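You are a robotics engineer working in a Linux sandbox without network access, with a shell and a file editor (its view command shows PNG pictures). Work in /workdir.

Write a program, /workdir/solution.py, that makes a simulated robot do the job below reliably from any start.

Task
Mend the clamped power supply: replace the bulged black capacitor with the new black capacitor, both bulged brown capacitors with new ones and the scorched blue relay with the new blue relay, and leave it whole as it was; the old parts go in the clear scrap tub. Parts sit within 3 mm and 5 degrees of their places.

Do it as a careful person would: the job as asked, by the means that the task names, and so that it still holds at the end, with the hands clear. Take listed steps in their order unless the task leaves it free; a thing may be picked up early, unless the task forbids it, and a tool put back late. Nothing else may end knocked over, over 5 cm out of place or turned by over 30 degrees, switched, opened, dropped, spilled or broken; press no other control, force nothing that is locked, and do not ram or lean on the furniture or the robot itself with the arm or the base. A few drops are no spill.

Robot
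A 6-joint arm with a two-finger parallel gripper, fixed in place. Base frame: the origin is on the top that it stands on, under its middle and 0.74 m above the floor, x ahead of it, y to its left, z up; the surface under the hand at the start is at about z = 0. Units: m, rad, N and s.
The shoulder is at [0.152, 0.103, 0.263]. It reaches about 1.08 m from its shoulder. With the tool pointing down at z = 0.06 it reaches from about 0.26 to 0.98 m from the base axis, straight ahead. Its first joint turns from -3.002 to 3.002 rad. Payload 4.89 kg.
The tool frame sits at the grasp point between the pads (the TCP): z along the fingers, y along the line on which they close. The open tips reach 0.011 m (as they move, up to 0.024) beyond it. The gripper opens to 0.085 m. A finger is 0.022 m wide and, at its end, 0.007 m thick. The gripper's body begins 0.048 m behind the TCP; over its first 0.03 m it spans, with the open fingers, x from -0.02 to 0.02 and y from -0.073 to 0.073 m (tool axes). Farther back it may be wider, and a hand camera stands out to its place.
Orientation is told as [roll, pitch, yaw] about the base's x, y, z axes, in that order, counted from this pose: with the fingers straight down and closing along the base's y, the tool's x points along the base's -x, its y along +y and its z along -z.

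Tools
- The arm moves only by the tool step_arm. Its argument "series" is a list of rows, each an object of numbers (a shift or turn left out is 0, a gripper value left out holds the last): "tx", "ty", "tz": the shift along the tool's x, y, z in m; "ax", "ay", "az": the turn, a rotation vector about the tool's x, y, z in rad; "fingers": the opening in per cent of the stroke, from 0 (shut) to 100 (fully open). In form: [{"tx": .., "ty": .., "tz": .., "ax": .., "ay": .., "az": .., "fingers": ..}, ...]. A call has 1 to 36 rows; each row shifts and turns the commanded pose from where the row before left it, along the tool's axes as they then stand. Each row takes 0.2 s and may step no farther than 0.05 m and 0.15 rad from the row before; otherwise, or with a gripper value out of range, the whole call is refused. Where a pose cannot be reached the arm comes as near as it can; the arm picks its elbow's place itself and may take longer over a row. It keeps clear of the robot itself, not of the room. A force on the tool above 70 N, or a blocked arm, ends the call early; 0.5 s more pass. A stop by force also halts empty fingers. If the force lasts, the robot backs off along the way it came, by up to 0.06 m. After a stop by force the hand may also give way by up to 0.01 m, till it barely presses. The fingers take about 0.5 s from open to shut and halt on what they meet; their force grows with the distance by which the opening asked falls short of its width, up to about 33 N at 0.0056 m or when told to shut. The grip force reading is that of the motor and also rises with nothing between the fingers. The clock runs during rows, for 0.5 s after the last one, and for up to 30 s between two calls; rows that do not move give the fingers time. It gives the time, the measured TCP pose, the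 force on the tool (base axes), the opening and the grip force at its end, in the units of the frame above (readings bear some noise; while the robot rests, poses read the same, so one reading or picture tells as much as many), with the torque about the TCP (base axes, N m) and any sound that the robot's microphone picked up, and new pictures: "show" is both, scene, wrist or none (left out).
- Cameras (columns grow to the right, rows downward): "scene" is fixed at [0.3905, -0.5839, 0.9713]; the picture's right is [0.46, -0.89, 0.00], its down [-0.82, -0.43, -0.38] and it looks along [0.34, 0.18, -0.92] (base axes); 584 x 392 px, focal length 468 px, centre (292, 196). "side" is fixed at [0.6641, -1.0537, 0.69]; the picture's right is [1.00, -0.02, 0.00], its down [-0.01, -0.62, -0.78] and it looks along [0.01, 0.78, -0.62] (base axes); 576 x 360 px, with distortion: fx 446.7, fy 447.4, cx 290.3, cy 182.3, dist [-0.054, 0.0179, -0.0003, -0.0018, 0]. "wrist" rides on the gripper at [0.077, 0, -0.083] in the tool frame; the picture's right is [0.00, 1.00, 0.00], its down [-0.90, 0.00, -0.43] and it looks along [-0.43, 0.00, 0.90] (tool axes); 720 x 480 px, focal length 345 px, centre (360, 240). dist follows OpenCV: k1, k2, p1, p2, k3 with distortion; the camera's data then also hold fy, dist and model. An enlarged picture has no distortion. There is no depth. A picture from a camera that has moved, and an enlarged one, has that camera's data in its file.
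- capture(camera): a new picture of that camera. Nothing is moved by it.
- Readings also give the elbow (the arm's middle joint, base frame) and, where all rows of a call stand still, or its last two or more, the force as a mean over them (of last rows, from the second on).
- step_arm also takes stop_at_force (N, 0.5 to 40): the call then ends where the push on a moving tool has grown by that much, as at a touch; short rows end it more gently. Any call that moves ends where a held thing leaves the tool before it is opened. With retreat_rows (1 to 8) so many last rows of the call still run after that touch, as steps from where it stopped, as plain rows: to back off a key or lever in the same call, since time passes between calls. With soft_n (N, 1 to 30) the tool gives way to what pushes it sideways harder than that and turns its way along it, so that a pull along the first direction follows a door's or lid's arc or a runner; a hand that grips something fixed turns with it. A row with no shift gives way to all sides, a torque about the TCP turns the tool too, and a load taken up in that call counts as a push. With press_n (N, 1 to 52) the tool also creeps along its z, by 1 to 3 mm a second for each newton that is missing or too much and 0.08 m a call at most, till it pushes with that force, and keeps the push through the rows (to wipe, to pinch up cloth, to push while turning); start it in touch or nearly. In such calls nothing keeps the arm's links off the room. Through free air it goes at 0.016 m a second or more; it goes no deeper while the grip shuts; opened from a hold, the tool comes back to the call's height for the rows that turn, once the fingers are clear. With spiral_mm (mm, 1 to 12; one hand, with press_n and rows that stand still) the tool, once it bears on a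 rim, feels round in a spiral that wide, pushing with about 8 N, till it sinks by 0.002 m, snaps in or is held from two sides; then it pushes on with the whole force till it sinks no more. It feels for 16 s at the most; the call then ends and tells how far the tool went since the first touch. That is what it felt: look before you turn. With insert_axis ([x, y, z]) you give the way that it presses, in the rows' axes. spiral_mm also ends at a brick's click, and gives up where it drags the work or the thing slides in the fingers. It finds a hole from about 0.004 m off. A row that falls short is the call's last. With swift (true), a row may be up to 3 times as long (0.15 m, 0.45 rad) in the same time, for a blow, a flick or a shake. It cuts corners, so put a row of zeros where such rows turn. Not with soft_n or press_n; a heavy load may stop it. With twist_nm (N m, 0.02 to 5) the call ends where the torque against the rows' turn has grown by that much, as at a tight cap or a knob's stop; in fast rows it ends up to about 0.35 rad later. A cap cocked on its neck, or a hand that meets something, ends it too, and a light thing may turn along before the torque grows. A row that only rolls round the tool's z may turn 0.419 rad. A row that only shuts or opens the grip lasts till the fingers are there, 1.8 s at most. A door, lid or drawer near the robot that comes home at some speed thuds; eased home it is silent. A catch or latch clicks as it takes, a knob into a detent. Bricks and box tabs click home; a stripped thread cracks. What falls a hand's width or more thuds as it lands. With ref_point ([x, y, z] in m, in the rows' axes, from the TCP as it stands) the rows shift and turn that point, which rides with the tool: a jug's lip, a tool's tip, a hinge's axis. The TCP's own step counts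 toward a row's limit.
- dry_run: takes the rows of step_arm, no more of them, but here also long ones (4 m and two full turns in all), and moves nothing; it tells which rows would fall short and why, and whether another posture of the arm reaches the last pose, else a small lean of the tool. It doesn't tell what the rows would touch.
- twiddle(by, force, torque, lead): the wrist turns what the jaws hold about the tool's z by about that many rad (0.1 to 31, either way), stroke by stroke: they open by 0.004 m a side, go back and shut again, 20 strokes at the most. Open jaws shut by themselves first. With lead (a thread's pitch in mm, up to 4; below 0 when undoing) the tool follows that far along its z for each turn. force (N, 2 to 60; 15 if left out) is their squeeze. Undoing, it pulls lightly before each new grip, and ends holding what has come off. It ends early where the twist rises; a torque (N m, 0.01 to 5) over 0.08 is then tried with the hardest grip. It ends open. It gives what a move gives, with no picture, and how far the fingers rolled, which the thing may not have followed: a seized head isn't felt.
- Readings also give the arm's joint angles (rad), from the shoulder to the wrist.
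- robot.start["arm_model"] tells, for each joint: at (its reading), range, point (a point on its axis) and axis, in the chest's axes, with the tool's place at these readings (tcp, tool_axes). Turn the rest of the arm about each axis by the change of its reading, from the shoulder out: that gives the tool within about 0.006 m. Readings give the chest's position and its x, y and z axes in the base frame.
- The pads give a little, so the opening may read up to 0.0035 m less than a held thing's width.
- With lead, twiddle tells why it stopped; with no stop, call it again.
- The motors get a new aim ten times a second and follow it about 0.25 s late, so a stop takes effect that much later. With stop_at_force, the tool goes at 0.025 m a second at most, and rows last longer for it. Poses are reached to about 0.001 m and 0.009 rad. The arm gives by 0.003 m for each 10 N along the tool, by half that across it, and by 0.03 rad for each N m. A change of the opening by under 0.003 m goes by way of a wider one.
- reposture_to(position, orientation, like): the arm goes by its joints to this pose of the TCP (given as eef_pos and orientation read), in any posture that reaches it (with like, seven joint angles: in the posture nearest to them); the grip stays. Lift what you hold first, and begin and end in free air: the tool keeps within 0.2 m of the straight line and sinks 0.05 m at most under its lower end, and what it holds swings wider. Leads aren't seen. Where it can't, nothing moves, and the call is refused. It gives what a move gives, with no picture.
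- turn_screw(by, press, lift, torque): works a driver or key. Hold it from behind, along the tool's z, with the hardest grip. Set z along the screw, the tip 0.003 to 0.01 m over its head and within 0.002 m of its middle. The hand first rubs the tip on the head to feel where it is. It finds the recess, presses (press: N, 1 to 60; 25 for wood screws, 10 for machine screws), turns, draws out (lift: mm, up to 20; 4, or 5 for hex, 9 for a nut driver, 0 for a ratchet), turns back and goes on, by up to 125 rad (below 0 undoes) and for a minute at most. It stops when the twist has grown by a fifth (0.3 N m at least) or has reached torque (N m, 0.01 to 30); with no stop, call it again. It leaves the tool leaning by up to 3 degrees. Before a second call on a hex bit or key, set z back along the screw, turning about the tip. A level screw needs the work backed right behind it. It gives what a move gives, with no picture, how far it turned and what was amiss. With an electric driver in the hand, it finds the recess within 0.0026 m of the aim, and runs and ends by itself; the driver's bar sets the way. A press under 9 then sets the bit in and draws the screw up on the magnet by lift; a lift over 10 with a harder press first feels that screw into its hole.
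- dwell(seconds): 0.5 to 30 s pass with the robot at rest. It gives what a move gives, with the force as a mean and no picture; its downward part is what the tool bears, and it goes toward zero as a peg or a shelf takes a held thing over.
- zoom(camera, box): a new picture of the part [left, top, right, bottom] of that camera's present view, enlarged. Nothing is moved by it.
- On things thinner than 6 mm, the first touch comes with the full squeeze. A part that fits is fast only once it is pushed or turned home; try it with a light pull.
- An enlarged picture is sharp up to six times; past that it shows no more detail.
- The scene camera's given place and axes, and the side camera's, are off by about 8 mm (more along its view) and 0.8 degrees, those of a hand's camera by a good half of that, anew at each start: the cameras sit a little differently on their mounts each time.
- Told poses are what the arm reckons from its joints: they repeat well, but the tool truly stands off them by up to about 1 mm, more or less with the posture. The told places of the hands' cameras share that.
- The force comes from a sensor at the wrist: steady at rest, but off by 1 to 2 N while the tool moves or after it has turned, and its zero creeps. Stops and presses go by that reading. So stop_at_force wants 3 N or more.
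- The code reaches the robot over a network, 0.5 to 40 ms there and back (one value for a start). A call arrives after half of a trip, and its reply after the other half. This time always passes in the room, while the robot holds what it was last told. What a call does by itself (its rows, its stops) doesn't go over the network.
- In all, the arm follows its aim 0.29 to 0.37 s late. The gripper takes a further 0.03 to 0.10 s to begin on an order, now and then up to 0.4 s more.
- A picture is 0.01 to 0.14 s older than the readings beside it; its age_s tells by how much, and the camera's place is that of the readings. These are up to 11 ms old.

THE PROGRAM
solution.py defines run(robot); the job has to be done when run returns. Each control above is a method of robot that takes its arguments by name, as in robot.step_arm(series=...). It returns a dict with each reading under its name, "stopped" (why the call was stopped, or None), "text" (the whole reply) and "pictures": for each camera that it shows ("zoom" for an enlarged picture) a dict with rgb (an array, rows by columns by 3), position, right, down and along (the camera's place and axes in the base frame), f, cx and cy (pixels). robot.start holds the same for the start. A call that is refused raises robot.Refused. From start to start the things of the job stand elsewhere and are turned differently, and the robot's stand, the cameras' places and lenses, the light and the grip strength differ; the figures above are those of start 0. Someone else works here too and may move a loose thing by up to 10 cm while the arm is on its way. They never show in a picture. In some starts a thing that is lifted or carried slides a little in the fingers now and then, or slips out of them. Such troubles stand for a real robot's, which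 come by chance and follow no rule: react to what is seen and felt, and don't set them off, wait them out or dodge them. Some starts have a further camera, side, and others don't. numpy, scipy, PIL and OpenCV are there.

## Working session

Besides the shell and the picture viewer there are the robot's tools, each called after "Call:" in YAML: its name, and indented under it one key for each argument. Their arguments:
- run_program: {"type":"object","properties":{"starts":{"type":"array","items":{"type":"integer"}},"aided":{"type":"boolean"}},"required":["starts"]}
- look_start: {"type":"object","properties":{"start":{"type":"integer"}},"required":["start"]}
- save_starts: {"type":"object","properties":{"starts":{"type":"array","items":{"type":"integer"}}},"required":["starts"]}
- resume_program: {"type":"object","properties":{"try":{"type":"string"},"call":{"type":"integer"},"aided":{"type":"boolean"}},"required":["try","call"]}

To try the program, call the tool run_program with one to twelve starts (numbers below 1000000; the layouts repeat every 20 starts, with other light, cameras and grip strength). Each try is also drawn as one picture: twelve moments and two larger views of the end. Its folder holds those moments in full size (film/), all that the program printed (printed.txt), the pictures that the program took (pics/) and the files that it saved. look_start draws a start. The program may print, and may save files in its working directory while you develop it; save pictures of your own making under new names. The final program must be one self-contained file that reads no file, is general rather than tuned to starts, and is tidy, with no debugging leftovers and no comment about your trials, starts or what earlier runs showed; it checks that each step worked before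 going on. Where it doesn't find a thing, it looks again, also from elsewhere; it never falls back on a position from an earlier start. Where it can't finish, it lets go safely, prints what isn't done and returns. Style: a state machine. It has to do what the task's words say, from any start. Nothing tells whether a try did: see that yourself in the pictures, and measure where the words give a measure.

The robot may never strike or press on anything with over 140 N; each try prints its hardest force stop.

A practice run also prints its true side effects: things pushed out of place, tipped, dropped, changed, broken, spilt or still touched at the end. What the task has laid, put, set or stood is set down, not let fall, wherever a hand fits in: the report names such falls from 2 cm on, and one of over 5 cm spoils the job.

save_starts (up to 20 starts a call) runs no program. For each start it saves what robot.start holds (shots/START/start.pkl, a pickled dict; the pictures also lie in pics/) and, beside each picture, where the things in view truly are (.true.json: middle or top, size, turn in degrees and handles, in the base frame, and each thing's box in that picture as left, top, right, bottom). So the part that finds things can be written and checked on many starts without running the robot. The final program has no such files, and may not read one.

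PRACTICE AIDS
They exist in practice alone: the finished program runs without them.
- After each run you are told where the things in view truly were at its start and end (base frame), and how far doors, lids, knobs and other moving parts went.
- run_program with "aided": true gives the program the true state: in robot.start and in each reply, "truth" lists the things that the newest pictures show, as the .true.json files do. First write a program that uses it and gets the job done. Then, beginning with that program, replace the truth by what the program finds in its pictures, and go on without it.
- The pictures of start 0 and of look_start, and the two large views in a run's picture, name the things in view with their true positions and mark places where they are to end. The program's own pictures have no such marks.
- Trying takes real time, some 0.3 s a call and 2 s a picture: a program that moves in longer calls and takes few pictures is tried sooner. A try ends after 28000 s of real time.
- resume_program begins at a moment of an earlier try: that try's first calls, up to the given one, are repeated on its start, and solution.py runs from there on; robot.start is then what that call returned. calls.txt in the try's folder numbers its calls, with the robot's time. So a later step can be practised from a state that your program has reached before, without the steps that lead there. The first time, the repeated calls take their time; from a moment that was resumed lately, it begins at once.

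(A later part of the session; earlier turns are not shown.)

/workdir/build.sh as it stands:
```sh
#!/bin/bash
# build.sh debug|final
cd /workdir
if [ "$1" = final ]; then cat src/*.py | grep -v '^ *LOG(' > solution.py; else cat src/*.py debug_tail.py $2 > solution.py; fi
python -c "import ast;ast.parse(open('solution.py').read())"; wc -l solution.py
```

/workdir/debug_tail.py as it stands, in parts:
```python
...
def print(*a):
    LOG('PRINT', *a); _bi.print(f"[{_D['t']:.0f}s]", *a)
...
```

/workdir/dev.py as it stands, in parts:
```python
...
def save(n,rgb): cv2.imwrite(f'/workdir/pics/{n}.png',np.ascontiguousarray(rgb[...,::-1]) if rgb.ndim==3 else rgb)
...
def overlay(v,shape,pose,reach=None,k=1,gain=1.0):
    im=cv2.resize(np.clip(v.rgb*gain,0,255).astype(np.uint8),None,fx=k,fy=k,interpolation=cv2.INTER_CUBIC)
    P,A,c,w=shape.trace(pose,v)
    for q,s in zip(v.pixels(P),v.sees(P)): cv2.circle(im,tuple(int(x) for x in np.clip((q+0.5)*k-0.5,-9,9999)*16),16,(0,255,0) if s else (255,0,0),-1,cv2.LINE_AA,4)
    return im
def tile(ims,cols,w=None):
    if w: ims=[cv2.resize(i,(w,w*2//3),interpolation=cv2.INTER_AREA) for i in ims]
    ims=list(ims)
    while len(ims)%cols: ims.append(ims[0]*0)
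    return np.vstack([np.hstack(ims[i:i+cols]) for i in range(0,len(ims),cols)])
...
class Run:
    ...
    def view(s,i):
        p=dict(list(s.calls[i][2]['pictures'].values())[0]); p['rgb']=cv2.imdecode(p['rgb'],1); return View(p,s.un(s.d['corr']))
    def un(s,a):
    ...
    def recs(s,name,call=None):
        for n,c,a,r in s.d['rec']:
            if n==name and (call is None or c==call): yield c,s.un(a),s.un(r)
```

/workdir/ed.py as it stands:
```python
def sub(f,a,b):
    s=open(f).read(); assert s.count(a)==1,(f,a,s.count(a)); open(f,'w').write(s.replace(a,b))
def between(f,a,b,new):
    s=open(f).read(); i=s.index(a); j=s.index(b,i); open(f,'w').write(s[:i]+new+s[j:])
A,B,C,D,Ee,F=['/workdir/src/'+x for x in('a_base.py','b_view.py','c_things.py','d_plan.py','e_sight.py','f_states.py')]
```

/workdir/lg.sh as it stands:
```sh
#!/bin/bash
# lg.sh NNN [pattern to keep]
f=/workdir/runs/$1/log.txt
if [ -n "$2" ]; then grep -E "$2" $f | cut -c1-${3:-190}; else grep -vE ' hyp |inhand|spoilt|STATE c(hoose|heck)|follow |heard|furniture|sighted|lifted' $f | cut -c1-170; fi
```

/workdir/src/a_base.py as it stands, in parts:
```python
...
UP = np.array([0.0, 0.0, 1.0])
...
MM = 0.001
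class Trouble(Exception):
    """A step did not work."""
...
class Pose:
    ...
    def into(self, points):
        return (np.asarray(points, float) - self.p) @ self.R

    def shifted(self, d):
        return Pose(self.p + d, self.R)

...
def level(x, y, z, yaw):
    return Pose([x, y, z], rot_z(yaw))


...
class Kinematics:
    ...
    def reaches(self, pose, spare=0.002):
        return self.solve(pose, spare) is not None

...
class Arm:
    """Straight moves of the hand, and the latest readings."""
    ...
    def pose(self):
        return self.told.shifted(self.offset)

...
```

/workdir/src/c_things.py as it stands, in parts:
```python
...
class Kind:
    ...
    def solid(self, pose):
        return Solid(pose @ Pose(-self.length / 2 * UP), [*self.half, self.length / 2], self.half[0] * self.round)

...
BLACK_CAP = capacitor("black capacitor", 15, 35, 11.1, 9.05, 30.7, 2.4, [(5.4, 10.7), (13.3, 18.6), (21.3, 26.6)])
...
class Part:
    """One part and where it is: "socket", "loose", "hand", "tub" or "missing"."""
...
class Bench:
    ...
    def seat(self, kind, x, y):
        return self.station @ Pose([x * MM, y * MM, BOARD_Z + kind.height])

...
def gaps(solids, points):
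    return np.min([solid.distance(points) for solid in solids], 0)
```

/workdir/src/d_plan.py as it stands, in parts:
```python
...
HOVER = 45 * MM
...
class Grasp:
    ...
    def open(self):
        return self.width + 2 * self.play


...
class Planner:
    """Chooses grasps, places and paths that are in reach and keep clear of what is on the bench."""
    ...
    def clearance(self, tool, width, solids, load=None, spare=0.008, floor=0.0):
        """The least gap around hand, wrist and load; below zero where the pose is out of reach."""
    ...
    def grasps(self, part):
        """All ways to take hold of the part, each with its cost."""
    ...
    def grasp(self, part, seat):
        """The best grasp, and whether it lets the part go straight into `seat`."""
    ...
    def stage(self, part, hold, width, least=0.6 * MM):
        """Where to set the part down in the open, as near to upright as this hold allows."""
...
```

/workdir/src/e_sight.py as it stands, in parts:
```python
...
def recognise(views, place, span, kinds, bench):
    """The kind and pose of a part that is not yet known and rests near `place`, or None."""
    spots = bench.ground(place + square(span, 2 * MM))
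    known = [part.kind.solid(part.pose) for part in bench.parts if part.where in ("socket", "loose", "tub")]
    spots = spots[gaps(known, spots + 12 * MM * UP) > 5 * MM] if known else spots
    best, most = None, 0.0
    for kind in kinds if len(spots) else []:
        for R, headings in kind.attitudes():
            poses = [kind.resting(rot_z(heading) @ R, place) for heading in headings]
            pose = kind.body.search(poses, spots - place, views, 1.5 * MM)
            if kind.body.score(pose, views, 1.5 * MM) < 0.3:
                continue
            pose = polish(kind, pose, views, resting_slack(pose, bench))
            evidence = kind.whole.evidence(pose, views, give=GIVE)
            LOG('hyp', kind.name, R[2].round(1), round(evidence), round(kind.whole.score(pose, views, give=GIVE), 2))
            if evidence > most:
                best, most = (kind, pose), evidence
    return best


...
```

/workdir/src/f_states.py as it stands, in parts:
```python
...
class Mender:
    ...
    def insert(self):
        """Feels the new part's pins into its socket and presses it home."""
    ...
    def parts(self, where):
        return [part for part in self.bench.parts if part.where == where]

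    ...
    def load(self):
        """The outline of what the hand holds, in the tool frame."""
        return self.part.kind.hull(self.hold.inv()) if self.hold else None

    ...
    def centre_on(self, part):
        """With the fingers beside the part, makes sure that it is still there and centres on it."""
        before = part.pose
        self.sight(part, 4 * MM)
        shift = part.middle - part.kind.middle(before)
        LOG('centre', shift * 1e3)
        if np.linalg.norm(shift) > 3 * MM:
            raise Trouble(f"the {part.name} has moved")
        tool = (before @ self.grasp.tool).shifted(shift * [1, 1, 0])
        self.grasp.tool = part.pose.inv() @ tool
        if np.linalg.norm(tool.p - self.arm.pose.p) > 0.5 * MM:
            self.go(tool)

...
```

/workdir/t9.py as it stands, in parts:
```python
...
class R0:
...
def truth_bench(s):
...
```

```bash
cd /workdir && cat > t17.py <<'E'
from t9 import *
s=int(sys.argv[1])
B=truth_bench(s); arm=Arm(R0(pickle.load(open(f'shots/{s}/start.pkl','rb')))); P=Planner(arm,B)
print('tub',B.station.into(B.tub.p)*1e3, np.degrees(B.tub.yaw-B.station.yaw),'station',B.station.p,np.degrees(B.station.yaw))
for p in B.parts[4:]:
    print(p.name,np.round(B.station.into(p.middle)*1e3),np.round(p.pose.R[:,2]@B.station.R,2), np.round(np.linalg.norm((p.middle-arm.kinematics.foot)[:2]),3))
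part=[p for p in B.parts if not p.old and p.kind is BLACK_CAP][0]
solids=B.solids(without=part)
rows=[]
for c,g in P.grasps(part):
    t=part.pose@g.tool
    rows.append((P.clearance(t,g.open,solids),c,g,arm.kinematics.reaches(t.shifted(HOVER*UP),0.004)))
rows.sort(key=lambda r:-r[0])
for gap,c,g,r in rows[:14]:
    print(round(gap*1e3,1),round(c,2),g.width,g.play,round(np.degrees(g.lean)),r,np.round(g.tool.p*1e3), P.stage(part,g.tool,g.open,3*MM) is not None,P.stage(part,g.tool,g.open) is not None)
E
python t17.py 7; ls shots/7/pics; ./lg.sh 011_start7 'PRINT|found|grasp|furniture' | head -40
```

```text
tub [249.6087 163.3417   0.    ] 0.0 station [ 0.557 -0.285  0.   ] -45.0
new black capacitor [140.  74.  15.] [-0.84  0.54  0.  ] 0.728
new brown capacitor [104. 230.  21.] [0. 0. 1.] 0.759
new brown capacitor [359. -22.  21.] [0. 0. 1.] 0.92
new blue relay [106. -65.  17.] [0. 0. 1.] 0.664
0.2 1.82 0.03 0.0025 -35 True [ 18.  -0. -30.] True True
0.2 2.02 0.03 0.0025 35 True [ 18.  -0. -30.] True True
-0.7 1.78 0.03 0.006 -45 True [ 16.   0. -33.] True True
-0.9 1.55 0.03 0.0025 -25 True [ 20.   0. -27.] True True
-0.9 1.75 0.03 0.0025 25 True [ 20.   0. -27.] True True
-1.0 1.52 0.03 0.006 -35 True [ 18.  -0. -30.] True True
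-1.0 1.72 0.03 0.006 35 True [ 18.  -0. -30.] True True
-1.1 2.34 0.03 0.0025 -55 True [ 13.  -0. -36.] True True
-1.3 1.98 0.03 0.006 45 True [ 16.   0. -33.] True True
-1.4 1.64 0.03 0.0025 -35 True [ 16.   0. -29.] True True
-1.4 1.84 0.03 0.0025 35 True [ 16.   0. -29.] True True
-1.4 2.08 0.03 0.0025 -45 True [ 16.   0. -33.] True True
-1.4 2.28 0.03 0.0025 45 True [ 16.   0. -33.] True True
-1.6 1.9 0.03 0.0025 -45 True [ 14.   0. -31.] True True
000_scene.json
000_scene.png
000_scene.true.json
000_side.json
000_side.png
000_side.true.json
000_wrist.json
000_wrist.png
000_wrist.true.json
[47s c30 p15] furniture (250, 163) [250. 162.   0.] 0 0.71
[47s c30 p15] furniture (250, 18) [250.  17.   0.] 0 0.99
[47s c30 p15] furniture (100, 280) [ 72. 290.  -0.] 1 0.89
[66s c38 p19] found new black capacitor loose [145.5  74.2  14.4] ax[0.551, 0.834, 0.008] yaw55.8 TRUE new  d[-0.4  0.  -0.5] dyaw89.0 tilt90
[72s c42 p21] found new blue relay loose [106.1 -64.8  17. ] ax[-0.0, 0.0, 1.0] yaw41.3 TRUE new  d[-0.3  0.7 -0.4] dyaw0.5 tilt0
[80s c46 p23] found new brown capacitor loose [358.7 -22.6  21. ] ax[-0.0, 0.0, 1.0] yaw73.2 TRUE new  d[-0.4  0.7  0.1] dyaw0.4 tilt0
[85s c50 p25] found new brown capacitor loose [104.5 230.   21. ] ax[-0.0, -0.0, 1.0] yaw164.9 TRUE new  d[-0.8  1.   0.1] dyaw0.1 tilt0
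[85s c50 p25] grasp 30 6 0 False [ 0.   -0.   -6.62]
[109s c61 p27] grasp 30 2 35 False [-10.23 -15.08   2.49]
[115s c63 p28] PRINT take: the new black capacitor is no longer there
[134s c76 p34] furniture (250, 163) [251. 162.   0.] 0 0.76
[134s c76 p34] furniture (250, 18) [251.  18.  -0.] 0 0.99
[134s c76 p34] furniture (100, 280) [ 70. 291.  -0.] 1 0.49
[134s c76 p34] furniture (100, 280) [ 45. 189.   0.] -25 0.23
[155s c88 p40] found new black capacitor loose [145.5  74.6  14.3] ax[0.551, 0.834, 0.02] yaw54.9 TRUE new  d[-0.1  0.3 -0.7] dyaw88.1 tilt90
[155s c88 p40] grasp 30 2 35 False [-10.22 -14.91   2.7 ]
[162s c90 p41] PRINT take: the new black capacitor is no longer there
[181s c103 p47] furniture (250, 163) [251. 163.   0.] 0 0.76
[181s c103 p47] furniture (250, 18) [251.  18.  -0.] 0 0.99
[181s c103 p47] furniture (100, 280) [ 70. 291.  -0.] 1 0.66
[202s c115 p53] found new black capacitor loose [145.5  74.6  14.2] ax[0.552, 0.834, 0.019] yaw54.9 TRUE new  d[-0.1  0.3 -0.8] dyaw88.1 tilt90
[202s c115 p53] grasp 30 2 25 False [-11.45 -16.52  -0.66]
[209s c117 p54] PRINT take: the new black capacitor is no longer there
[228s c130 p60] furniture (250, 163) [251. 162.   0.] 0 0.71
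[228s c130 p60] furniture (250, 18) [251.  18.  -0.] 0 0.99
[228s c130 p60] furniture (100, 280) [ 70. 291.  -0.] 1 0.56
[228s c130 p60] furniture (100, 280) [118. 100.   0.] 1 0.58
[246s c138 p64] found new black capacitor loose [145.5  74.5  14.3] ax[0.55, 0.835, 0.009] yaw55.8 TRUE new  d[-0.3  0.2 -0.6] dyaw89.0 tilt90
[253s c139 p64] PRINT survey: the hand was stopped: stopped in row 26: the arm was blocked (hand on something outside); the commanded pose is now the measured one
[273s c151 p70] furniture (250, 163) [251. 162.   0.] 0 0.74
[273s c151 p70] furniture (250, 18) [251.  18.  -0.] 0 0.99
[273s c151 p70] furniture (100, 280) [105. 103.   0.] 0 0.58
[277s c153 p71] PRINT comb: the camera cannot get there
[294s c165 p77] furniture (250, 163) [251. 162.   0.] 0 0.73
[294s c165 p77] furniture (250, 18) [251.  18.  -0.] 0 0.99
[294s c165 p77] furniture (100, 280) [112.  98.   0.] 0 0.65
[302s c166 p77] PRINT survey: the hand was stopped: stopped in row 34: the arm was blocked (hand on something outside); the commanded pose is now the measured one
[324s c178 p83] furniture (250, 163) [251. 163.   0.] 0 0.69
[324s c178 p83] furniture (250, 18) [250.  18.  -0.] 0 0.98
[324s c178 p83] furniture (100, 280) [123. 105.   0.] 1 0.55
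```

```bash
cd /workdir && cat > t18.py <<'E'
from dev import *
R=Run('011_start7')
ims=[]
for c in (31,33,35,37,60,62):
    for i in range(c-2,c+2):
        if R.calls[i][2]['pictures']:
            ims.append(R.view(i).rgb); print(i); break
save('a',tile(ims,3,600))
E
python t18.py; grep -h -B2 -A12 '"tilt": 90' shots/{3,6,7,10,14,15,18}/pics/000_scene.true.json | tr -d ' \n' | head -c 1500
```

```text
29
31
33
35
60
60
{"time_s":0.0,"things":[{"name":"newblackcapacitor","centre":[0.388,-0.204,0.015],"size":[0.03,0.03,0.041],"yaw":-80.0,"tilt":90,"foot_top_z":[-0.003,0.032],"box":[213,158,235,173]},{"name":"newbrowncapacitor","centre":[0.793,-0.358,0.018],"size":[0.022,0.022,0.036],"yaw":141.0,"tilt":0,"foot_top_z":[0.0,0.036],"box":[415,255,431,269]},{"name":"newbrowncapacitor","centre":[0.483,-0.376,0.018],"size":[0.022,0.022,0.036],"yaw":82.0,"tilt":0,"foot_top_z":[0.0,0.036],"box":[253,247,266,261]},{"name":"newbluerelay","centre":[0.422,-0.279,0.015],"size":[0.03,0.016,0.029],"yaw":-101.0,"tilt":0,"foot_top_z":[0.0,0.029],"box":[229,193,242,212]},{"name":"bulgedblackcapacitor","centre":[0.419,-0.133,0.045],"size":[0.03,0.03,0.041],"yaw":-45.0,"tilt":0,"foot_top_z":[0.024,0.065],"box":[234,118,251,138]},{"name":"bulgedbrowncapacitor","centre":[0.487,-0.209,0.042],"size":[0.022,0.022,0.036],"yaw":-45.0,"tilt":0,"foot_top_z":[0.024,0.06],"box":[265,160,277,175]},{"name":"bulgedbrowncapacitor","centre":[0.51,-0.232,0.042],"size":[0.022,0.022,0.036],"yaw":-45.0,"tilt":0,"foot_top_z":[0.024,0.06],"box":[276,173,288,188]},{"name":"scorchedbluerelay","centre":[0.45,-0.179,0.04],"size":[0.03,0.016,0.029],"yaw":-45.0,"tilt":0,"foot_top_z":[0.025,0.054],"box":[247,142,263,162]},{"name":"tub","top":[0.743,-0.24,0.004],"size":[0.126,0.096],"yaw":-45.0},{"name":"newpartsblock","centre":[0.64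,-0.343,0.007],"size":[0.144,0.096,0.014],"yaw":-45.0,"tilt":0,"foot_top_z":[0.0,0.014],"box":[300,203,386,292]
```

View /workdir/pics/a.png

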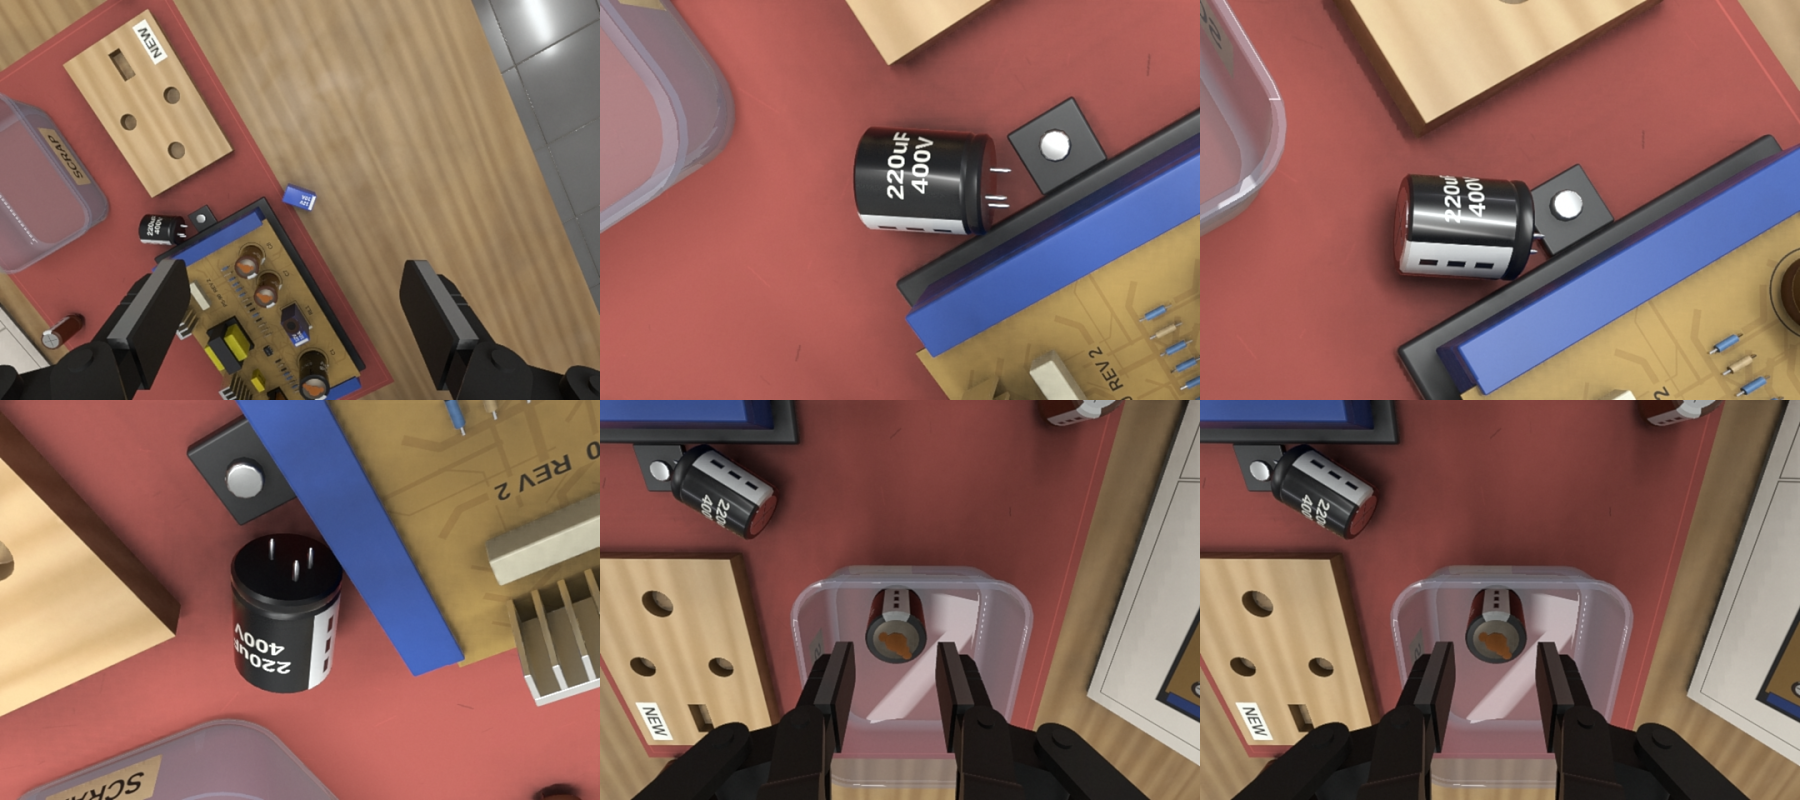

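```bash
cd /workdir && cat > t17.py <<'E'
from t9 import *
for run in sys.argv[1:]:
    R=Run(run); s=int(run.split('start')[1])%20
    B=R.un(R.d['bench']); B.card=B.station@level(.1,.265,0,0)
    arm=Arm(R0(R.d['start'])); P=Planner(arm,B)
    seen=set()
    for c,a,r in R.recs('recognise'):
        if r and r[1].R[2,2]<0.5 and len(a[0])==4 and r[0].name not in seen:
            seen.add(r[0].name)
            B2=a[4]; B2.card=B.card; P.bench=B2
            part=Part(r[0],False,'loose',r[1])
            print(run,part.name,np.round(B2.station.into(part.middle)*1e3),np.round(part.pose.R[:,2]@B2.station.R,2))
            solids=B2.solids(without=part); rows=[]
            for c,g in P.grasps(part):
                t=part.pose@g.tool
                rows.append((P.clearance(t,g.open,solids),c,g,arm.kinematics.reaches(t.shifted(HOVER*UP),0.004)))
            rows.sort(key=lambda r:-r[0])
            for gap,c,g,r in rows[:8]:
                print('  ',round(gap*1e3,1),round(c,2),g.width,g.play,round(np.degrees(g.lean)),r,np.round(g.tool.p*1e3), P.stage(part,g.tool,g.open,3*MM) is not None,P.stage(part,g.tool,g.open) is not None)
            g,d=P.grasp(part,B2.seat(part.kind,0,0))
            print('  chosen',g and (g.width,g.play,round(np.degrees(g.lean)),np.round(g.tool.p*1e3),round(P.clearance(part.pose@g.tool,g.open,solids)*1e3,1)))
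E
python t17.py 011_start7 011_start14 011_start10 011_start3
```

```text
011_start7 new black capacitor [146.  74.  14.] [0.55 0.83 0.01]
   2.2 2.02 0.03 0.0025 35 True [-10. -15.   2.] True True
   2.2 2.22 0.03 0.0025 -35 True [-10. -15.   2.] True True
   1.3 1.84 0.03 0.0025 35 True [ -9. -13.   1.] True True
   1.3 2.04 0.03 0.0025 -35 True [ -9. -13.   1.] True True
   1.0 1.75 0.03 0.0025 25 True [-11. -17.  -1.] True True
   1.0 1.95 0.03 0.0025 -25 True [-11. -17.  -1.] True True
   0.3 1.57 0.03 0.0025 25 True [-10. -14.  -2.] True True
   0.3 1.77 0.03 0.0025 -25 True [-10. -14.  -2.] True True
  chosen (np.float64(0.03), 0.0025, 35, array([-10., -15.,   2.]), np.float64(2.2))
011_start14 new black capacitor [209.  85.  14.] [0.08 1.   0.02]
   12.5 0.42 0.03 0.006 0 True [  1.  19. -17.] True True
   12.5 0.62 0.03 0.006 0 True [  1.  19. -17.] True True
   11.9 0.72 0.03 0.0025 0 True [  1.  19. -17.] True True
   11.9 0.92 0.03 0.0025 0 True [  1.  19. -17.] True True
   10.9 1.45 0.03 0.006 -25 True [  1.  20. -20.] True True
   10.9 1.65 0.03 0.006 25 True [  1.  20. -20.] True True
   10.5 1.25 0.03 0.006 -25 True [  1.  20. -27.] True True
   10.5 1.45 0.03 0.006 25 True [  1.  20. -27.] True True
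  chosen (np.float64(0.03), 0.006, 25, array([ 1., 17., -9.]), np.float64(1.6))
011_start10 new black capacitor [ 271. -171.   15.] [-0.25  0.97  0.02]
   13.6 0.62 0.03 0.006 0 True [ -1.  19. -10.] True True
   13.6 0.82 0.03 0.006 0 True [ -1.  19. -10.] True True
   13.5 0.42 0.03 0.006 0 True [ -1.  19. -17.] True True
   13.5 0.62 0.03 0.006 0 True [ -1.  19. -17.] True True
   12.6 0.92 0.03 0.0025 0 True [ -1.  19. -10.] True True
   12.6 1.12 0.03 0.0025 0 True [ -1.  19. -10.] True True
   12.5 0.72 0.03 0.0025 0 True [ -1.  19. -17.] True True
   12.5 0.92 0.03 0.0025 0 True [ -1.  19. -17.] True True
  chosen (np.float64(0.03), 0.006, 45, array([-0., 11., -6.]), np.float64(4.0))
011_start10 new brown capacitor [ 22. 128.  11.] [-0.87  0.49  0.01]
   1.8 2.02 0.022 0.0025 35 True [ -3. -18.   5.] True True
   1.8 2.22 0.022 0.0025 -35 True [ -3. -18.   5.] True True
   0.7 1.84 0.022 0.0025 35 True [ -3. -16.   3.] True True
   0.7 2.04 0.022 0.0025 -35 True [ -3. -16.   3.] False True
   0.6 1.75 0.022 0.0025 25 True [ -4. -21.   1.] True True
   0.6 1.95 0.022 0.0025 -25 True [ -4. -21.   1.] True True
   -0.4 1.31 0.022 0.0025 15 True [ -3. -19.  -4.] True True
   -0.4 1.51 0.022 0.0025 -15 True [ -3. -19.  -4.] True True
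  chosen (np.float64(0.022), 0.0025, 35, array([ -3., -18.,   5.]), np.float64(1.8))
011_start10 new blue relay [   4. -105.    8.] [0.79 0.61 0.  ]
   6.8 1.42 0.03 0.006 0 True [ -0. -19.  -7.] True True
   6.8 1.62 0.03 0.006 0 True [ -0. -19.  -7.] True True
   6.8 1.22 0.03 0.006 0 True [  0. -19. -12.] True True
   6.8 1.42 0.03 0.006 0 True [  0. -19. -12.] True True
   5.8 1.72 0.03 0.0025 0 True [ -0. -19.  -7.] True True
   5.8 1.92 0.03 0.0025 0 True [ -0. -19.  -7.] True True
   5.8 1.52 0.03 0.0025 0 True [  0. -19. -12.] True True
   5.8 1.72 0.03 0.0025 0 True [  0. -19. -12.] True True
  chosen (np.float64(0.03), 0.006, 0, array([  0., -16., -12.]), np.float64(3.8))
011_start3 new black capacitor [-28. -64.  14.] [-0.58 -0.82  0.02]
   12.8 0.62 0.03 0.006 0 True [ -4.  19. -10.] True True
   12.8 0.82 0.03 0.006 0 True [ -4.  19. -10.] True True
   11.8 0.92 0.03 0.0025 0 True [ -4.  19. -10.] True True
   11.8 1.12 0.03 0.0025 0 True [ -4.  19. -10.] True True
   9.8 0.44 0.03 0.006 0 True [ -3.  16. -10.] True True
   9.8 0.64 0.03 0.006 0 True [ -3.  16. -10.] True True
   9.1 0.72 0.03 0.0025 0 True [ -4.  19. -17.] True True
   9.1 0.92 0.03 0.0025 0 True [ -4.  19. -17.] True True
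  chosen (np.float64(0.03), 0.006, 0, array([ -2.,  12., -17.]), np.float64(5.4))
```

```bash
cd /workdir && cat > /tmp/e.py <<'E'
import sys; sys.path.insert(0,'/workdir')
from ed import *
sub(Ee,'''    known = [part.kind.solid(part.pose) for part in bench.parts if part.where in ("socket", "loose", "tub")]
    spots = spots[gaps(known, spots + 12 * MM * UP) > 5 * MM] if known else spots
''','''    spots = spots[gaps(bench.solids(), spots + 12 * MM * UP) > 5 * MM]
''')
sub(F,'''        if np.linalg.norm(shift) > 3 * MM:
            raise Trouble(f"the {part.name} has moved")
        tool = (before @ self.grasp.tool).shifted(shift * [1, 1, 0])
''','''        if np.linalg.norm(shift) > 3.5 * MM:
            raise Trouble(f"the {part.name} has moved")
        tool = before @ self.grasp.tool
        tool = tool.shifted(tool.R[:, 1] * (shift @ tool.R[:, 1]))
''')
E
python /tmp/e.py && ./build.sh debug
```

```text
1748 solution.py
```

Call:
run_program:
  starts: [3,7,10,14]
  aided: true

```text
start 3: the program ran to its end; ended at 358 s after 199 calls; force stops 0; side effects: none; picture: runs/012_start3/film.png
truly, at the start (base frame, m): new black capacitor middle [0.388, -0.204, 0.015], turned -80.0 degrees; new brown capacitor middle [0.793, -0.358, 0.018], turned 141.0 degrees; new brown capacitor middle [0.483, -0.376, 0.018], turned 82.0 degrees; new blue relay middle [0.422, -0.279, 0.015], turned -101.0 degrees; bulged black capacitor middle [0.419, -0.133, 0.045], turned -45.0 degrees; bulged brown capacitor middle [0.487, -0.209, 0.042], turned -45.0 degrees; bulged brown capacitor middle [0.51, -0.232, 0.042], turned -45.0 degrees; scorched blue relay middle [0.45, -0.179, 0.04], turned -45.0 degrees; tub top [0.743, -0.24, 0.004],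 turned -45.0 degrees; new parts block middle [0.64, -0.343, 0.007], turned -45.0 degrees
truly, at the end (base frame, m): new black capacitor middle [0.419, -0.133, 0.045], turned -45.0 degrees; new brown capacitor middle [0.51, -0.233, 0.042], turned -45.0 degrees; new brown capacitor middle [0.487, -0.209, 0.042], turned -45.0 degrees; new blue relay middle [0.45, -0.179, 0.04], turned -45.0 degrees; bulged black capacitor middle [0.779, -0.264, 0.025], turned -45.0 degrees; bulged brown capacitor middle [0.754, -0.238, 0.022], turned -44.0 degrees; bulged brown capacitor middle [0.741, -0.277, 0.022], turned -135.0 degrees; scorched blue relay middle [0.732, -0.209, 0.019], turned -45.0 degrees; tub top [0.743, -0.24, 0.004], turned -45.0 degrees; new parts block middle [0.64, -0.343, 0.007], turned -45.0 degrees; white spacer middle [0.271, -0.017, 0.02], turned -45.0 degrees; wing nut middle [0.298, 0.02, 0.023], turned -45.0 degrees; white spacer middle [0.244, 0.011, 0.02], turned -45.0 degrees; black knob middle [0.33, 0.052, 0.022], turned -45.0 degrees; clear scrap tub middle [0.743, -0.24, 0.023], turned -45.0 degrees; brass thumb nut middle [0.262, 0.057, 0.021], turned -45.0 degrees
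[358s] The power supply is mended.
robot s 357.8 calls 199 pics 59 cpu 35 real 466

start 7: the program ran to its end; ended at 1635 s after 1038 calls; force stops 0; side effects: none; picture: runs/012_start7/film.png
truly, at the start (base frame, m): new black capacitor middle [0.709, -0.335, 0.015], turned -78.0 degrees; new brown capacitor middle [0.793, -0.196, 0.018], turned 120.0 degrees; new brown capacitor middle [0.795, -0.554, 0.018], turned 28.0 degrees; new blue relay middle [0.586, -0.406, 0.015], turned -4.0 degrees; bulged black capacitor middle [0.525, -0.239, 0.045], turned -45.0 degrees; bulged brown capacitor middle [0.593, -0.315, 0.042], turned -45.0 degrees; bulged brown capacitor middle [0.616, -0.338, 0.042], turned -45.0 degrees; scorched blue relay middle [0.557, -0.285, 0.04], turned -45.0 degrees; tub top [0.849, -0.346, 0.004], turned -45.0 degrees; white spacer middle [0.377, -0.123, 0.02], turned -45.0 degrees; white spacer middle [0.35, -0.095, 0.02], turned -45.0 degrees; wing nut middle [0.404, -0.086, 0.023], turned -45.0 degrees
truly, at the end (base frame, m): new black capacitor middle [0.709, -0.335, 0.015], turned -78.0 degrees; new brown capacitor middle [0.793, -0.196, 0.018], turned 120.0 degrees; new brown capacitor middle [0.795, -0.554, 0.018], turned 28.0 degrees; new blue relay middle [0.586, -0.406, 0.015], turned -4.0 degrees; bulged black capacitor middle [0.884, -0.369, 0.025], turned -57.0 degrees; bulged brown capacitor middle [0.593, -0.315, 0.042], turned -45.0 degrees; bulged brown capacitor middle [0.616, -0.338, 0.042], turned -45.0 degrees; scorched blue relay middle [0.557, -0.285, 0.04], turned -45.0 degrees; tub top [0.849, -0.346, 0.004], turned -45.0 degrees; new parts block middle [0.746, -0.449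, 0.007], turned -45.0 degrees; wing nut middle [0.404, -0.086, 0.023], turned -45.0 degrees; black knob middle [0.436, -0.054, 0.022], turned -45.0 degrees; clear scrap tub middle [0.849, -0.346, 0.023], turned -45.0 degrees; brass thumb nut middle [0.368, -0.049, 0.021], turned -45.0 degrees; white spacer middle [0.322, -0.067, 0.02], turned -45.0 degrees; black knob middle [0.4, -0.018, 0.022], turned -45.0 degrees
[136s] take: the new black capacitor is no longer there
[182s] take: the new black capacitor is no longer there
[229s] take: the new black capacitor is no longer there
[276s] take: the new black capacitor is no longer there
[351s] take: the new black capacitor is no longer there
[425s] take: the new black capacitor is no longer there
[508s] take: the new black capacitor is no longer there
[553s] take: the new black capacitor is no longer there
[638s] take: the new black capacitor is no longer there
[685s] take: the new black capacitor is no longer there
[765s] take: the new black capacitor is no longer there
[1058s] take: the new black capacitor is no longer there
[1104s] take: the new black capacitor is no longer there
[1178s] take: the new black capacitor is no longer there
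[1473s] take: the new black capacitor is no longer there
[1548s] take: the new black capacitor is no longer there
[1628s] take: the new black capacitor is no longer there
[1635s] Not done: C1 has no new black capacitor; the old brown capacitor of C7 is not in the tub; C7 has no new brown capacitor; the old brown capacitor of C8 is not in the tub; C8 has no new brown capacitor; the old blue relay of RL1 is not in the tub; RL1 has no new blue relay.
robot s 1634.8 calls 1038 pics 495 cpu 146 real 1885

start 10: the program ran to its end; ended at 356 s after 201 calls; force stops 0; side effects: none; picture: runs/012_start10/film.png
truly, at the start (base frame, m): new black capacitor middle [0.712, -0.576, 0.021], turned -33.0 degrees; new brown capacitor middle [0.906, -0.58, 0.018], turned 28.0 degrees; new brown capacitor middle [0.698, -0.248, 0.011], turned 16.0 degrees; new blue relay middle [0.617, -0.515, 0.015], turned 146.0 degrees; bulged black capacitor middle [0.56, -0.274, 0.045], turned -45.0 degrees; bulged brown capacitor middle [0.628, -0.35, 0.042], turned -45.0 degrees; bulged brown capacitor middle [0.651, -0.374, 0.042], turned -45.0 degrees; scorched blue relay middle [0.592, -0.32, 0.04], turned -45.0 degrees; tub top [0.884, -0.381, 0.004], turned -45.0 degrees; white spacer middle [0.413, -0.158, 0.02], turned -45.0 degrees; white spacer middle [0.385, -0.13, 0.02], turned -45.0 degrees; white spacer middle [0.357, -0.103, 0.02], turned -45.0 degrees; wing nut middle [0.44, -0.121, 0.023], turned -45.0 degrees; brass thumb nut middle [0.403, -0.085, 0.021], turned -45.0 degrees; white spacer middle [0.33, -0.075, 0.02], turned -45.0 degrees; black knob middle [0.472, -0.09, 0.022], turned -45.0 degrees
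truly, at the end (base frame, m): new black capacitor middle [0.56, -0.274, 0.045], turned -45.0 degrees; new brown capacitor middle [0.651, -0.374, 0.042], turned -45.0 degrees; new brown capacitor middle [0.628, -0.351, 0.042], turned -45.0 degrees; new blue relay middle [0.592, -0.32, 0.04], turned -45.0 degrees; bulged black capacitor middle [0.895, -0.382, 0.025], turned -45.0 degrees; bulged brown capacitor middle [0.878, -0.416, 0.022], turned -135.0 degrees; bulged brown capacitor middle [0.87, -0.355, 0.022], turned -45.0 degrees; scorched blue relay middle [0.849, -0.386, 0.019], turned -135.0 degrees; tub top [0.884, -0.382, 0.004], turned -45.0 degrees; new parts block middle [0.782, -0.484, 0.007], turned -45.0 degrees; wing nut middle [0.44, -0.121, 0.023], turned -45.0 degrees; black knob middle [0.472, -0.09, 0.022], turned -45.0 degrees; clear scrap tub middle [0.884, -0.382, 0.023], turned -45.0 degrees; brass thumb nut middle [0.403, -0.085, 0.021], turned -45.0 degrees; orange blade fuse middle [0.494, -0.049, 0.017], turned -45.0 degrees; black knob middle [0.435, -0.053, 0.022], turned -45.0 degrees
[356s] The power supply is mended.
robot s 356.0 calls 201 pics 59 cpu 21 real 450

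start 14: the program ran to its end; ended at 871 s after 438 calls; force stops 0; side effects: none; picture: runs/012_start14/film.png
truly, at the start (base frame, m): new black capacitor middle [0.727, -0.338, 0.015], turned -50.0 degrees; new brown capacitor middle [0.646, -0.355, 0.018], turned -114.0 degrees; new brown capacitor middle [0.607, -0.498, 0.018], turned -142.0 degrees; new blue relay middle [0.82, -0.496, 0.015], turned 59.0 degrees; bulged black capacitor middle [0.489, -0.203, 0.045], turned -45.0 degrees; bulged brown capacitor middle [0.557, -0.28, 0.042], turned -45.0 degrees; bulged brown capacitor middle [0.581, -0.303, 0.042], turned -45.0 degrees; scorched blue relay middle [0.521, -0.249, 0.04], turned -45.0 degrees; tub top [0.817, -0.308, 0.004], turned -47.0 degrees; black heat sink middle [0.465, 0.045, 0.026], turned -45.0 degrees; orange blade fuse middle [0.424, 0.022, 0.017], turned -45.0 degrees; black knob middle [0.401, -0.019, 0.022], turned -45.0 degrees; blue filter capacitor middle [0.428, 0.081, 0.026], turned -45.0 degrees; black knob middle [0.364, 0.018, 0.022], turned -45.0 degrees; wing nut middle [0.369, -0.051, 0.023], turned -45.0 degrees; red tone card middle [0.368, 0.077, 0.025], turned -45.0 degrees
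truly, at the end (base frame, m): new black capacitor middle [0.727, -0.338, 0.015], turned -50.0 degrees; new brown capacitor middle [0.646, -0.355, 0.018], turned -114.0 degrees; new brown capacitor middle [0.607, -0.498, 0.018], turned -142.0 degrees; new blue relay middle [0.82, -0.496, 0.015], turned 59.0 degrees; bulged black capacitor middle [0.853, -0.332, 0.025], turned -47.0 degrees; bulged brown capacitor middle [0.557, -0.28, 0.042], turned -45.0 degrees; bulged brown capacitor middle [0.581, -0.303, 0.042], turned -45.0 degrees; scorched blue relay middle [0.521, -0.249, 0.04], turned -45.0 degrees; tub top [0.817, -0.308, 0.004], turned -47.0 degrees; new parts block middle [0.71, -0.424, 0.007], turned -50.0 degrees; white spacer middle [0.342, -0.087, 0.02], turned -45.0 degrees; wing nut middle [0.369, -0.051, 0.023], turned -45.0 degrees; white spacer middle [0.314, -0.06, 0.02], turned -45.0 degrees; black knob middle [0.401, -0.019, 0.022], turned -45.0 degrees; clear scrap tub middle [0.817, -0.308, 0.023], turned -47.0 degrees; brass thumb nut middle [0.332, -0.014, 0.021], turned -45.0 degrees
[130s] take: the new black capacitor is no longer there
[175s] take: the new black capacitor is no longer there
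[220s] take: the new black capacitor is no longer there
[266s] take: the new black capacitor is no longer there
[312s] take: the new black capacitor is no longer there
[359s] take: the new black capacitor is no longer there
[406s] take: the new black capacitor is no longer there
[451s] take: the new black capacitor is no longer there
[497s] take: the new black capacitor is no longer there
[542s] take: the new black capacitor is no longer there
[587s] take: the new black capacitor is no longer there
[634s] take: the new black capacitor is no longer there
[680s] take: the new black capacitor is no longer there
[727s] take: the new black capacitor is no longer there
[774s] take: the new black capacitor is no longer there
[819s] take: the new black capacitor is no longer there
[865s] take: the new black capacitor is no longer there
[871s] Not done: C1 has no new black capacitor; the old brown capacitor of C7 is not in the tub; C7 has no new brown capacitor; the old brown capacitor of C8 is not in the tub; C8 has no new brown capacitor; the old blue relay of RL1 is not in the tub; RL1 has no new blue relay.
robot s 870.8 calls 438 pics 204 cpu 134 real 1010
```

```bash
cd /workdir && ./lg.sh 012_start7 'PRINT|found new black|grasp|follow|sighted|centre' | head -24; echo; ./lg.sh 012_start14 'PRINT|found new black|grasp|follow|sighted|centre' | head -24; ./lg.sh 012_start7 'follow' | cut -d' ' -f2,7- | tr '\n' ';'; echo;  ./lg.sh 012_start14 'follow' | cut -d' ' -f2,7- | tr '\n' ';'
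```

```text
[74s c39 p19] found new black capacitor loose [145.6  74.4  14.4] ax[0.554, 0.833, 0.01] yaw55.5 TRUE new  d[-0.2  0.1 -0.4] dyaw88.7 tilt90
[101s c52 p25] grasp 30 6 0 False [-0.    0.   -6.62]
[124s c63 p27] grasp 30 2 35 False [-10.29 -15.02   2.52]
[131s c65 p28] follow black capacitor 0.57 0.35
[131s c65 p28] sighted [145.7  74.8  14.4] ax[0.551, 0.834, 0.01] yaw55.7 TRUE new  d[ 0.2  0.3 -0.4] dyaw88.9 tilt90
[131s c65 p28] grasp 30 2 35 False [-10.28 -15.02   2.52]
[136s c68 p29] follow black capacitor 0.31 0.17
[136s c68 p29] PRINT take: the new black capacitor is no longer there
[169s c89 p39] found new black capacitor loose [145.7  74.7  14.1] ax[0.555, 0.832, 0.016] yaw55.0 TRUE new  d[ 0.   0.2 -0.7] dyaw88.2 tilt90
[169s c89 p39] grasp 30 2 35 False [-10.28 -14.94   2.62]
[176s c91 p40] follow black capacitor 0.57 0.33
[176s c91 p40] sighted [145.3  74.3  14.1] ax[0.554, 0.833, 0.016] yaw55.1 TRUE new  d[-0.5  0.3 -0.8] dyaw88.2 tilt90
[176s c91 p40] grasp 30 2 35 False [-10.27 -14.94   2.63]
[182s c94 p41] follow black capacitor 0.32 0.17
[182s c94 p41] PRINT take: the new black capacitor is no longer there
[216s c116 p51] found new black capacitor loose [145.7  74.6  14.3] ax[0.557, 0.83, 0.022] yaw54.3 TRUE new  d[ 0.   0.1 -0.7] dyaw87.4 tilt90
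[216s c116 p51] grasp 30 2 35 False [-10.1  -14.96   2.74]
[224s c118 p52] follow black capacitor 0.58 0.37
[224s c118 p52] sighted [145.7  74.7  14.2] ax[0.555, 0.832, 0.022] yaw54.4 TRUE new  d[ 0.1  0.2 -0.7] dyaw87.6 tilt90
[224s c118 p52] grasp 30 2 35 False [-10.09 -14.96   2.74]
[229s c121 p53] follow black capacitor 0.32 0.17
[229s c121 p53] PRINT take: the new black capacitor is no longer there
[262s c142 p63] found new black capacitor loose [145.7  74.7  14.3] ax[0.551, 0.835, 0.018] yaw55.1 TRUE new  d[-0.   0.2 -0.6] dyaw88.3 tilt90
[262s c142 p63] grasp 30 2 35 False [-10.26 -14.92   2.66]

[73s c39 p19] found new black capacitor loose [209.1  85.3  14.9] ax[0.082, 0.997, 0.005] yaw-102.8 TRUE new  d[ 0.8  0.6 -0.5] dyaw-97.6 tilt90
[93s c51 p25] grasp 30 6 0 False [-0.    0.   -6.62]
[117s c62 p27] grasp 30 6 25 False [ 0.76 20.22 -7.93]
[130s c64 p28] follow black capacitor 0.16 0.15
[130s c64 p28] PRINT take: the new black capacitor is no longer there
[164s c85 p38] found new black capacitor loose [208.9  85.1  14.7] ax[0.09, 0.996, 0.011] yaw-112.5 TRUE new  d[ 0.5  0.6 -0.7] dyaw-107.3 tilt90
[164s c85 p38] grasp 30 6 25 False [ 0.59 17.47 -9.12]
[175s c87 p39] follow black capacitor 0.16 0.2
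[175s c87 p39] PRINT take: the new black capacitor is no longer there
[209s c108 p49] found new black capacitor loose [209.   85.1  14.7] ax[0.084, 0.996, 0.009] yaw-110.5 TRUE new  d[ 0.6  0.5 -0.7] dyaw-105.3 tilt90
[209s c108 p49] grasp 30 6 25 False [ 0.66 20.19 -7.86]
[220s c110 p50] follow black capacitor 0.16 0.16
[220s c110 p50] PRINT take: the new black capacitor is no longer there
[254s c131 p60] found new black capacitor loose [208.9  85.1  14.7] ax[0.083, 0.997, 0.012] yaw-113.4 TRUE new  d[ 0.5  0.6 -0.8] dyaw-108.2 tilt90
[254s c131 p60] grasp 30 6 25 False [ 0.64 17.45 -9.09]
[266s c133 p61] follow black capacitor 0.16 0.18
[266s c133 p61] PRINT take: the new black capacitor is no longer there
[301s c154 p71] found new black capacitor loose [208.8  85.   14.7] ax[0.083, 0.996, 0.011] yaw-112.0 TRUE new  d[ 0.5  0.6 -0.7] dyaw-106.8 tilt90
[301s c154 p71] grasp 30 6 25 False [ 0.61 17.46 -9.12]
[312s c156 p72] follow black capacitor 0.17 0.14
[312s c156 p72] PRINT take: the new black capacitor is no longer there
[347s c177 p82] found new black capacitor loose [208.7  85.2  14.6] ax[0.083, 0.996, 0.018] yaw-121.9 TRUE new  d[ 0.5  0.8 -0.8] dyaw-116.7 tilt90
[347s c177 p82] grasp 30 6 25 False [ 0.62 17.4  -8.99]
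[359s c179 p83] follow black capacitor 0.17 0.19
c65 0.57 0.35;c68 0.31 0.17;c91 0.57 0.33;c94 0.32 0.17;c118 0.58 0.37;c121 0.32 0.17;c144 0.58 0.33;c147 0.31 0.18;c190 0.59 0.56;c193 0.3 0.11;c236 0.57 0.35;c239 0.32 0.12;c287 0.48 0.28;c290 0.23 0.16;c313 0.59 0.43;c316 0.32 0.14;c367 0.46 0.26;c370 0.22 0.16;c394 0.57 0.33;c397 0.32 0.17;c445 0.56 0.51;c448 0.27 0.11;c655 0.56 0.33;c658 0.32 0.18;c681 0.58 0.34;c684 0.31 0.17;c727 0.56 0.34;c730 0.32 0.17;c937 0.58 0.34;c940 0.32 0.17;c983 0.59 0.34;c986 0.31 0.17;c1033 0.46 0.28;c1036 0.25 0.17;
c64 0.16 0.15;c87 0.16 0.2;c110 0.16 0.16;c133 0.16 0.18;c156 0.17 0.14;c179 0.17 0.19;c202 0.16 0.2;c225 0.16 0.18;c248 0.16 0.16;c271 0.39 0.39;c294 0.17 0.16;c318 0.17 0.13;c341 0.17 0.18;c365 0.17 0.15;c389 0.39 0.38;c413 0.16 0.15;c436 0.17 0.2;
```

```bash
cd /workdir && cat > t18.py <<'E'
from dev import *
ims=[]
for run,cs in (('012_start7',(65,68)),('012_start14',(64,271))):
    R=Run(run)
    for c in cs:
        for _,a,r in R.recs('follow',c):
            k,p,vs=a[:3]
            ims.append(overlay(vs[0],k.whole,p,gain=1.3))
save('a',tile(ims,2,720))
E
python t18.py
```

```text
(no output)
```

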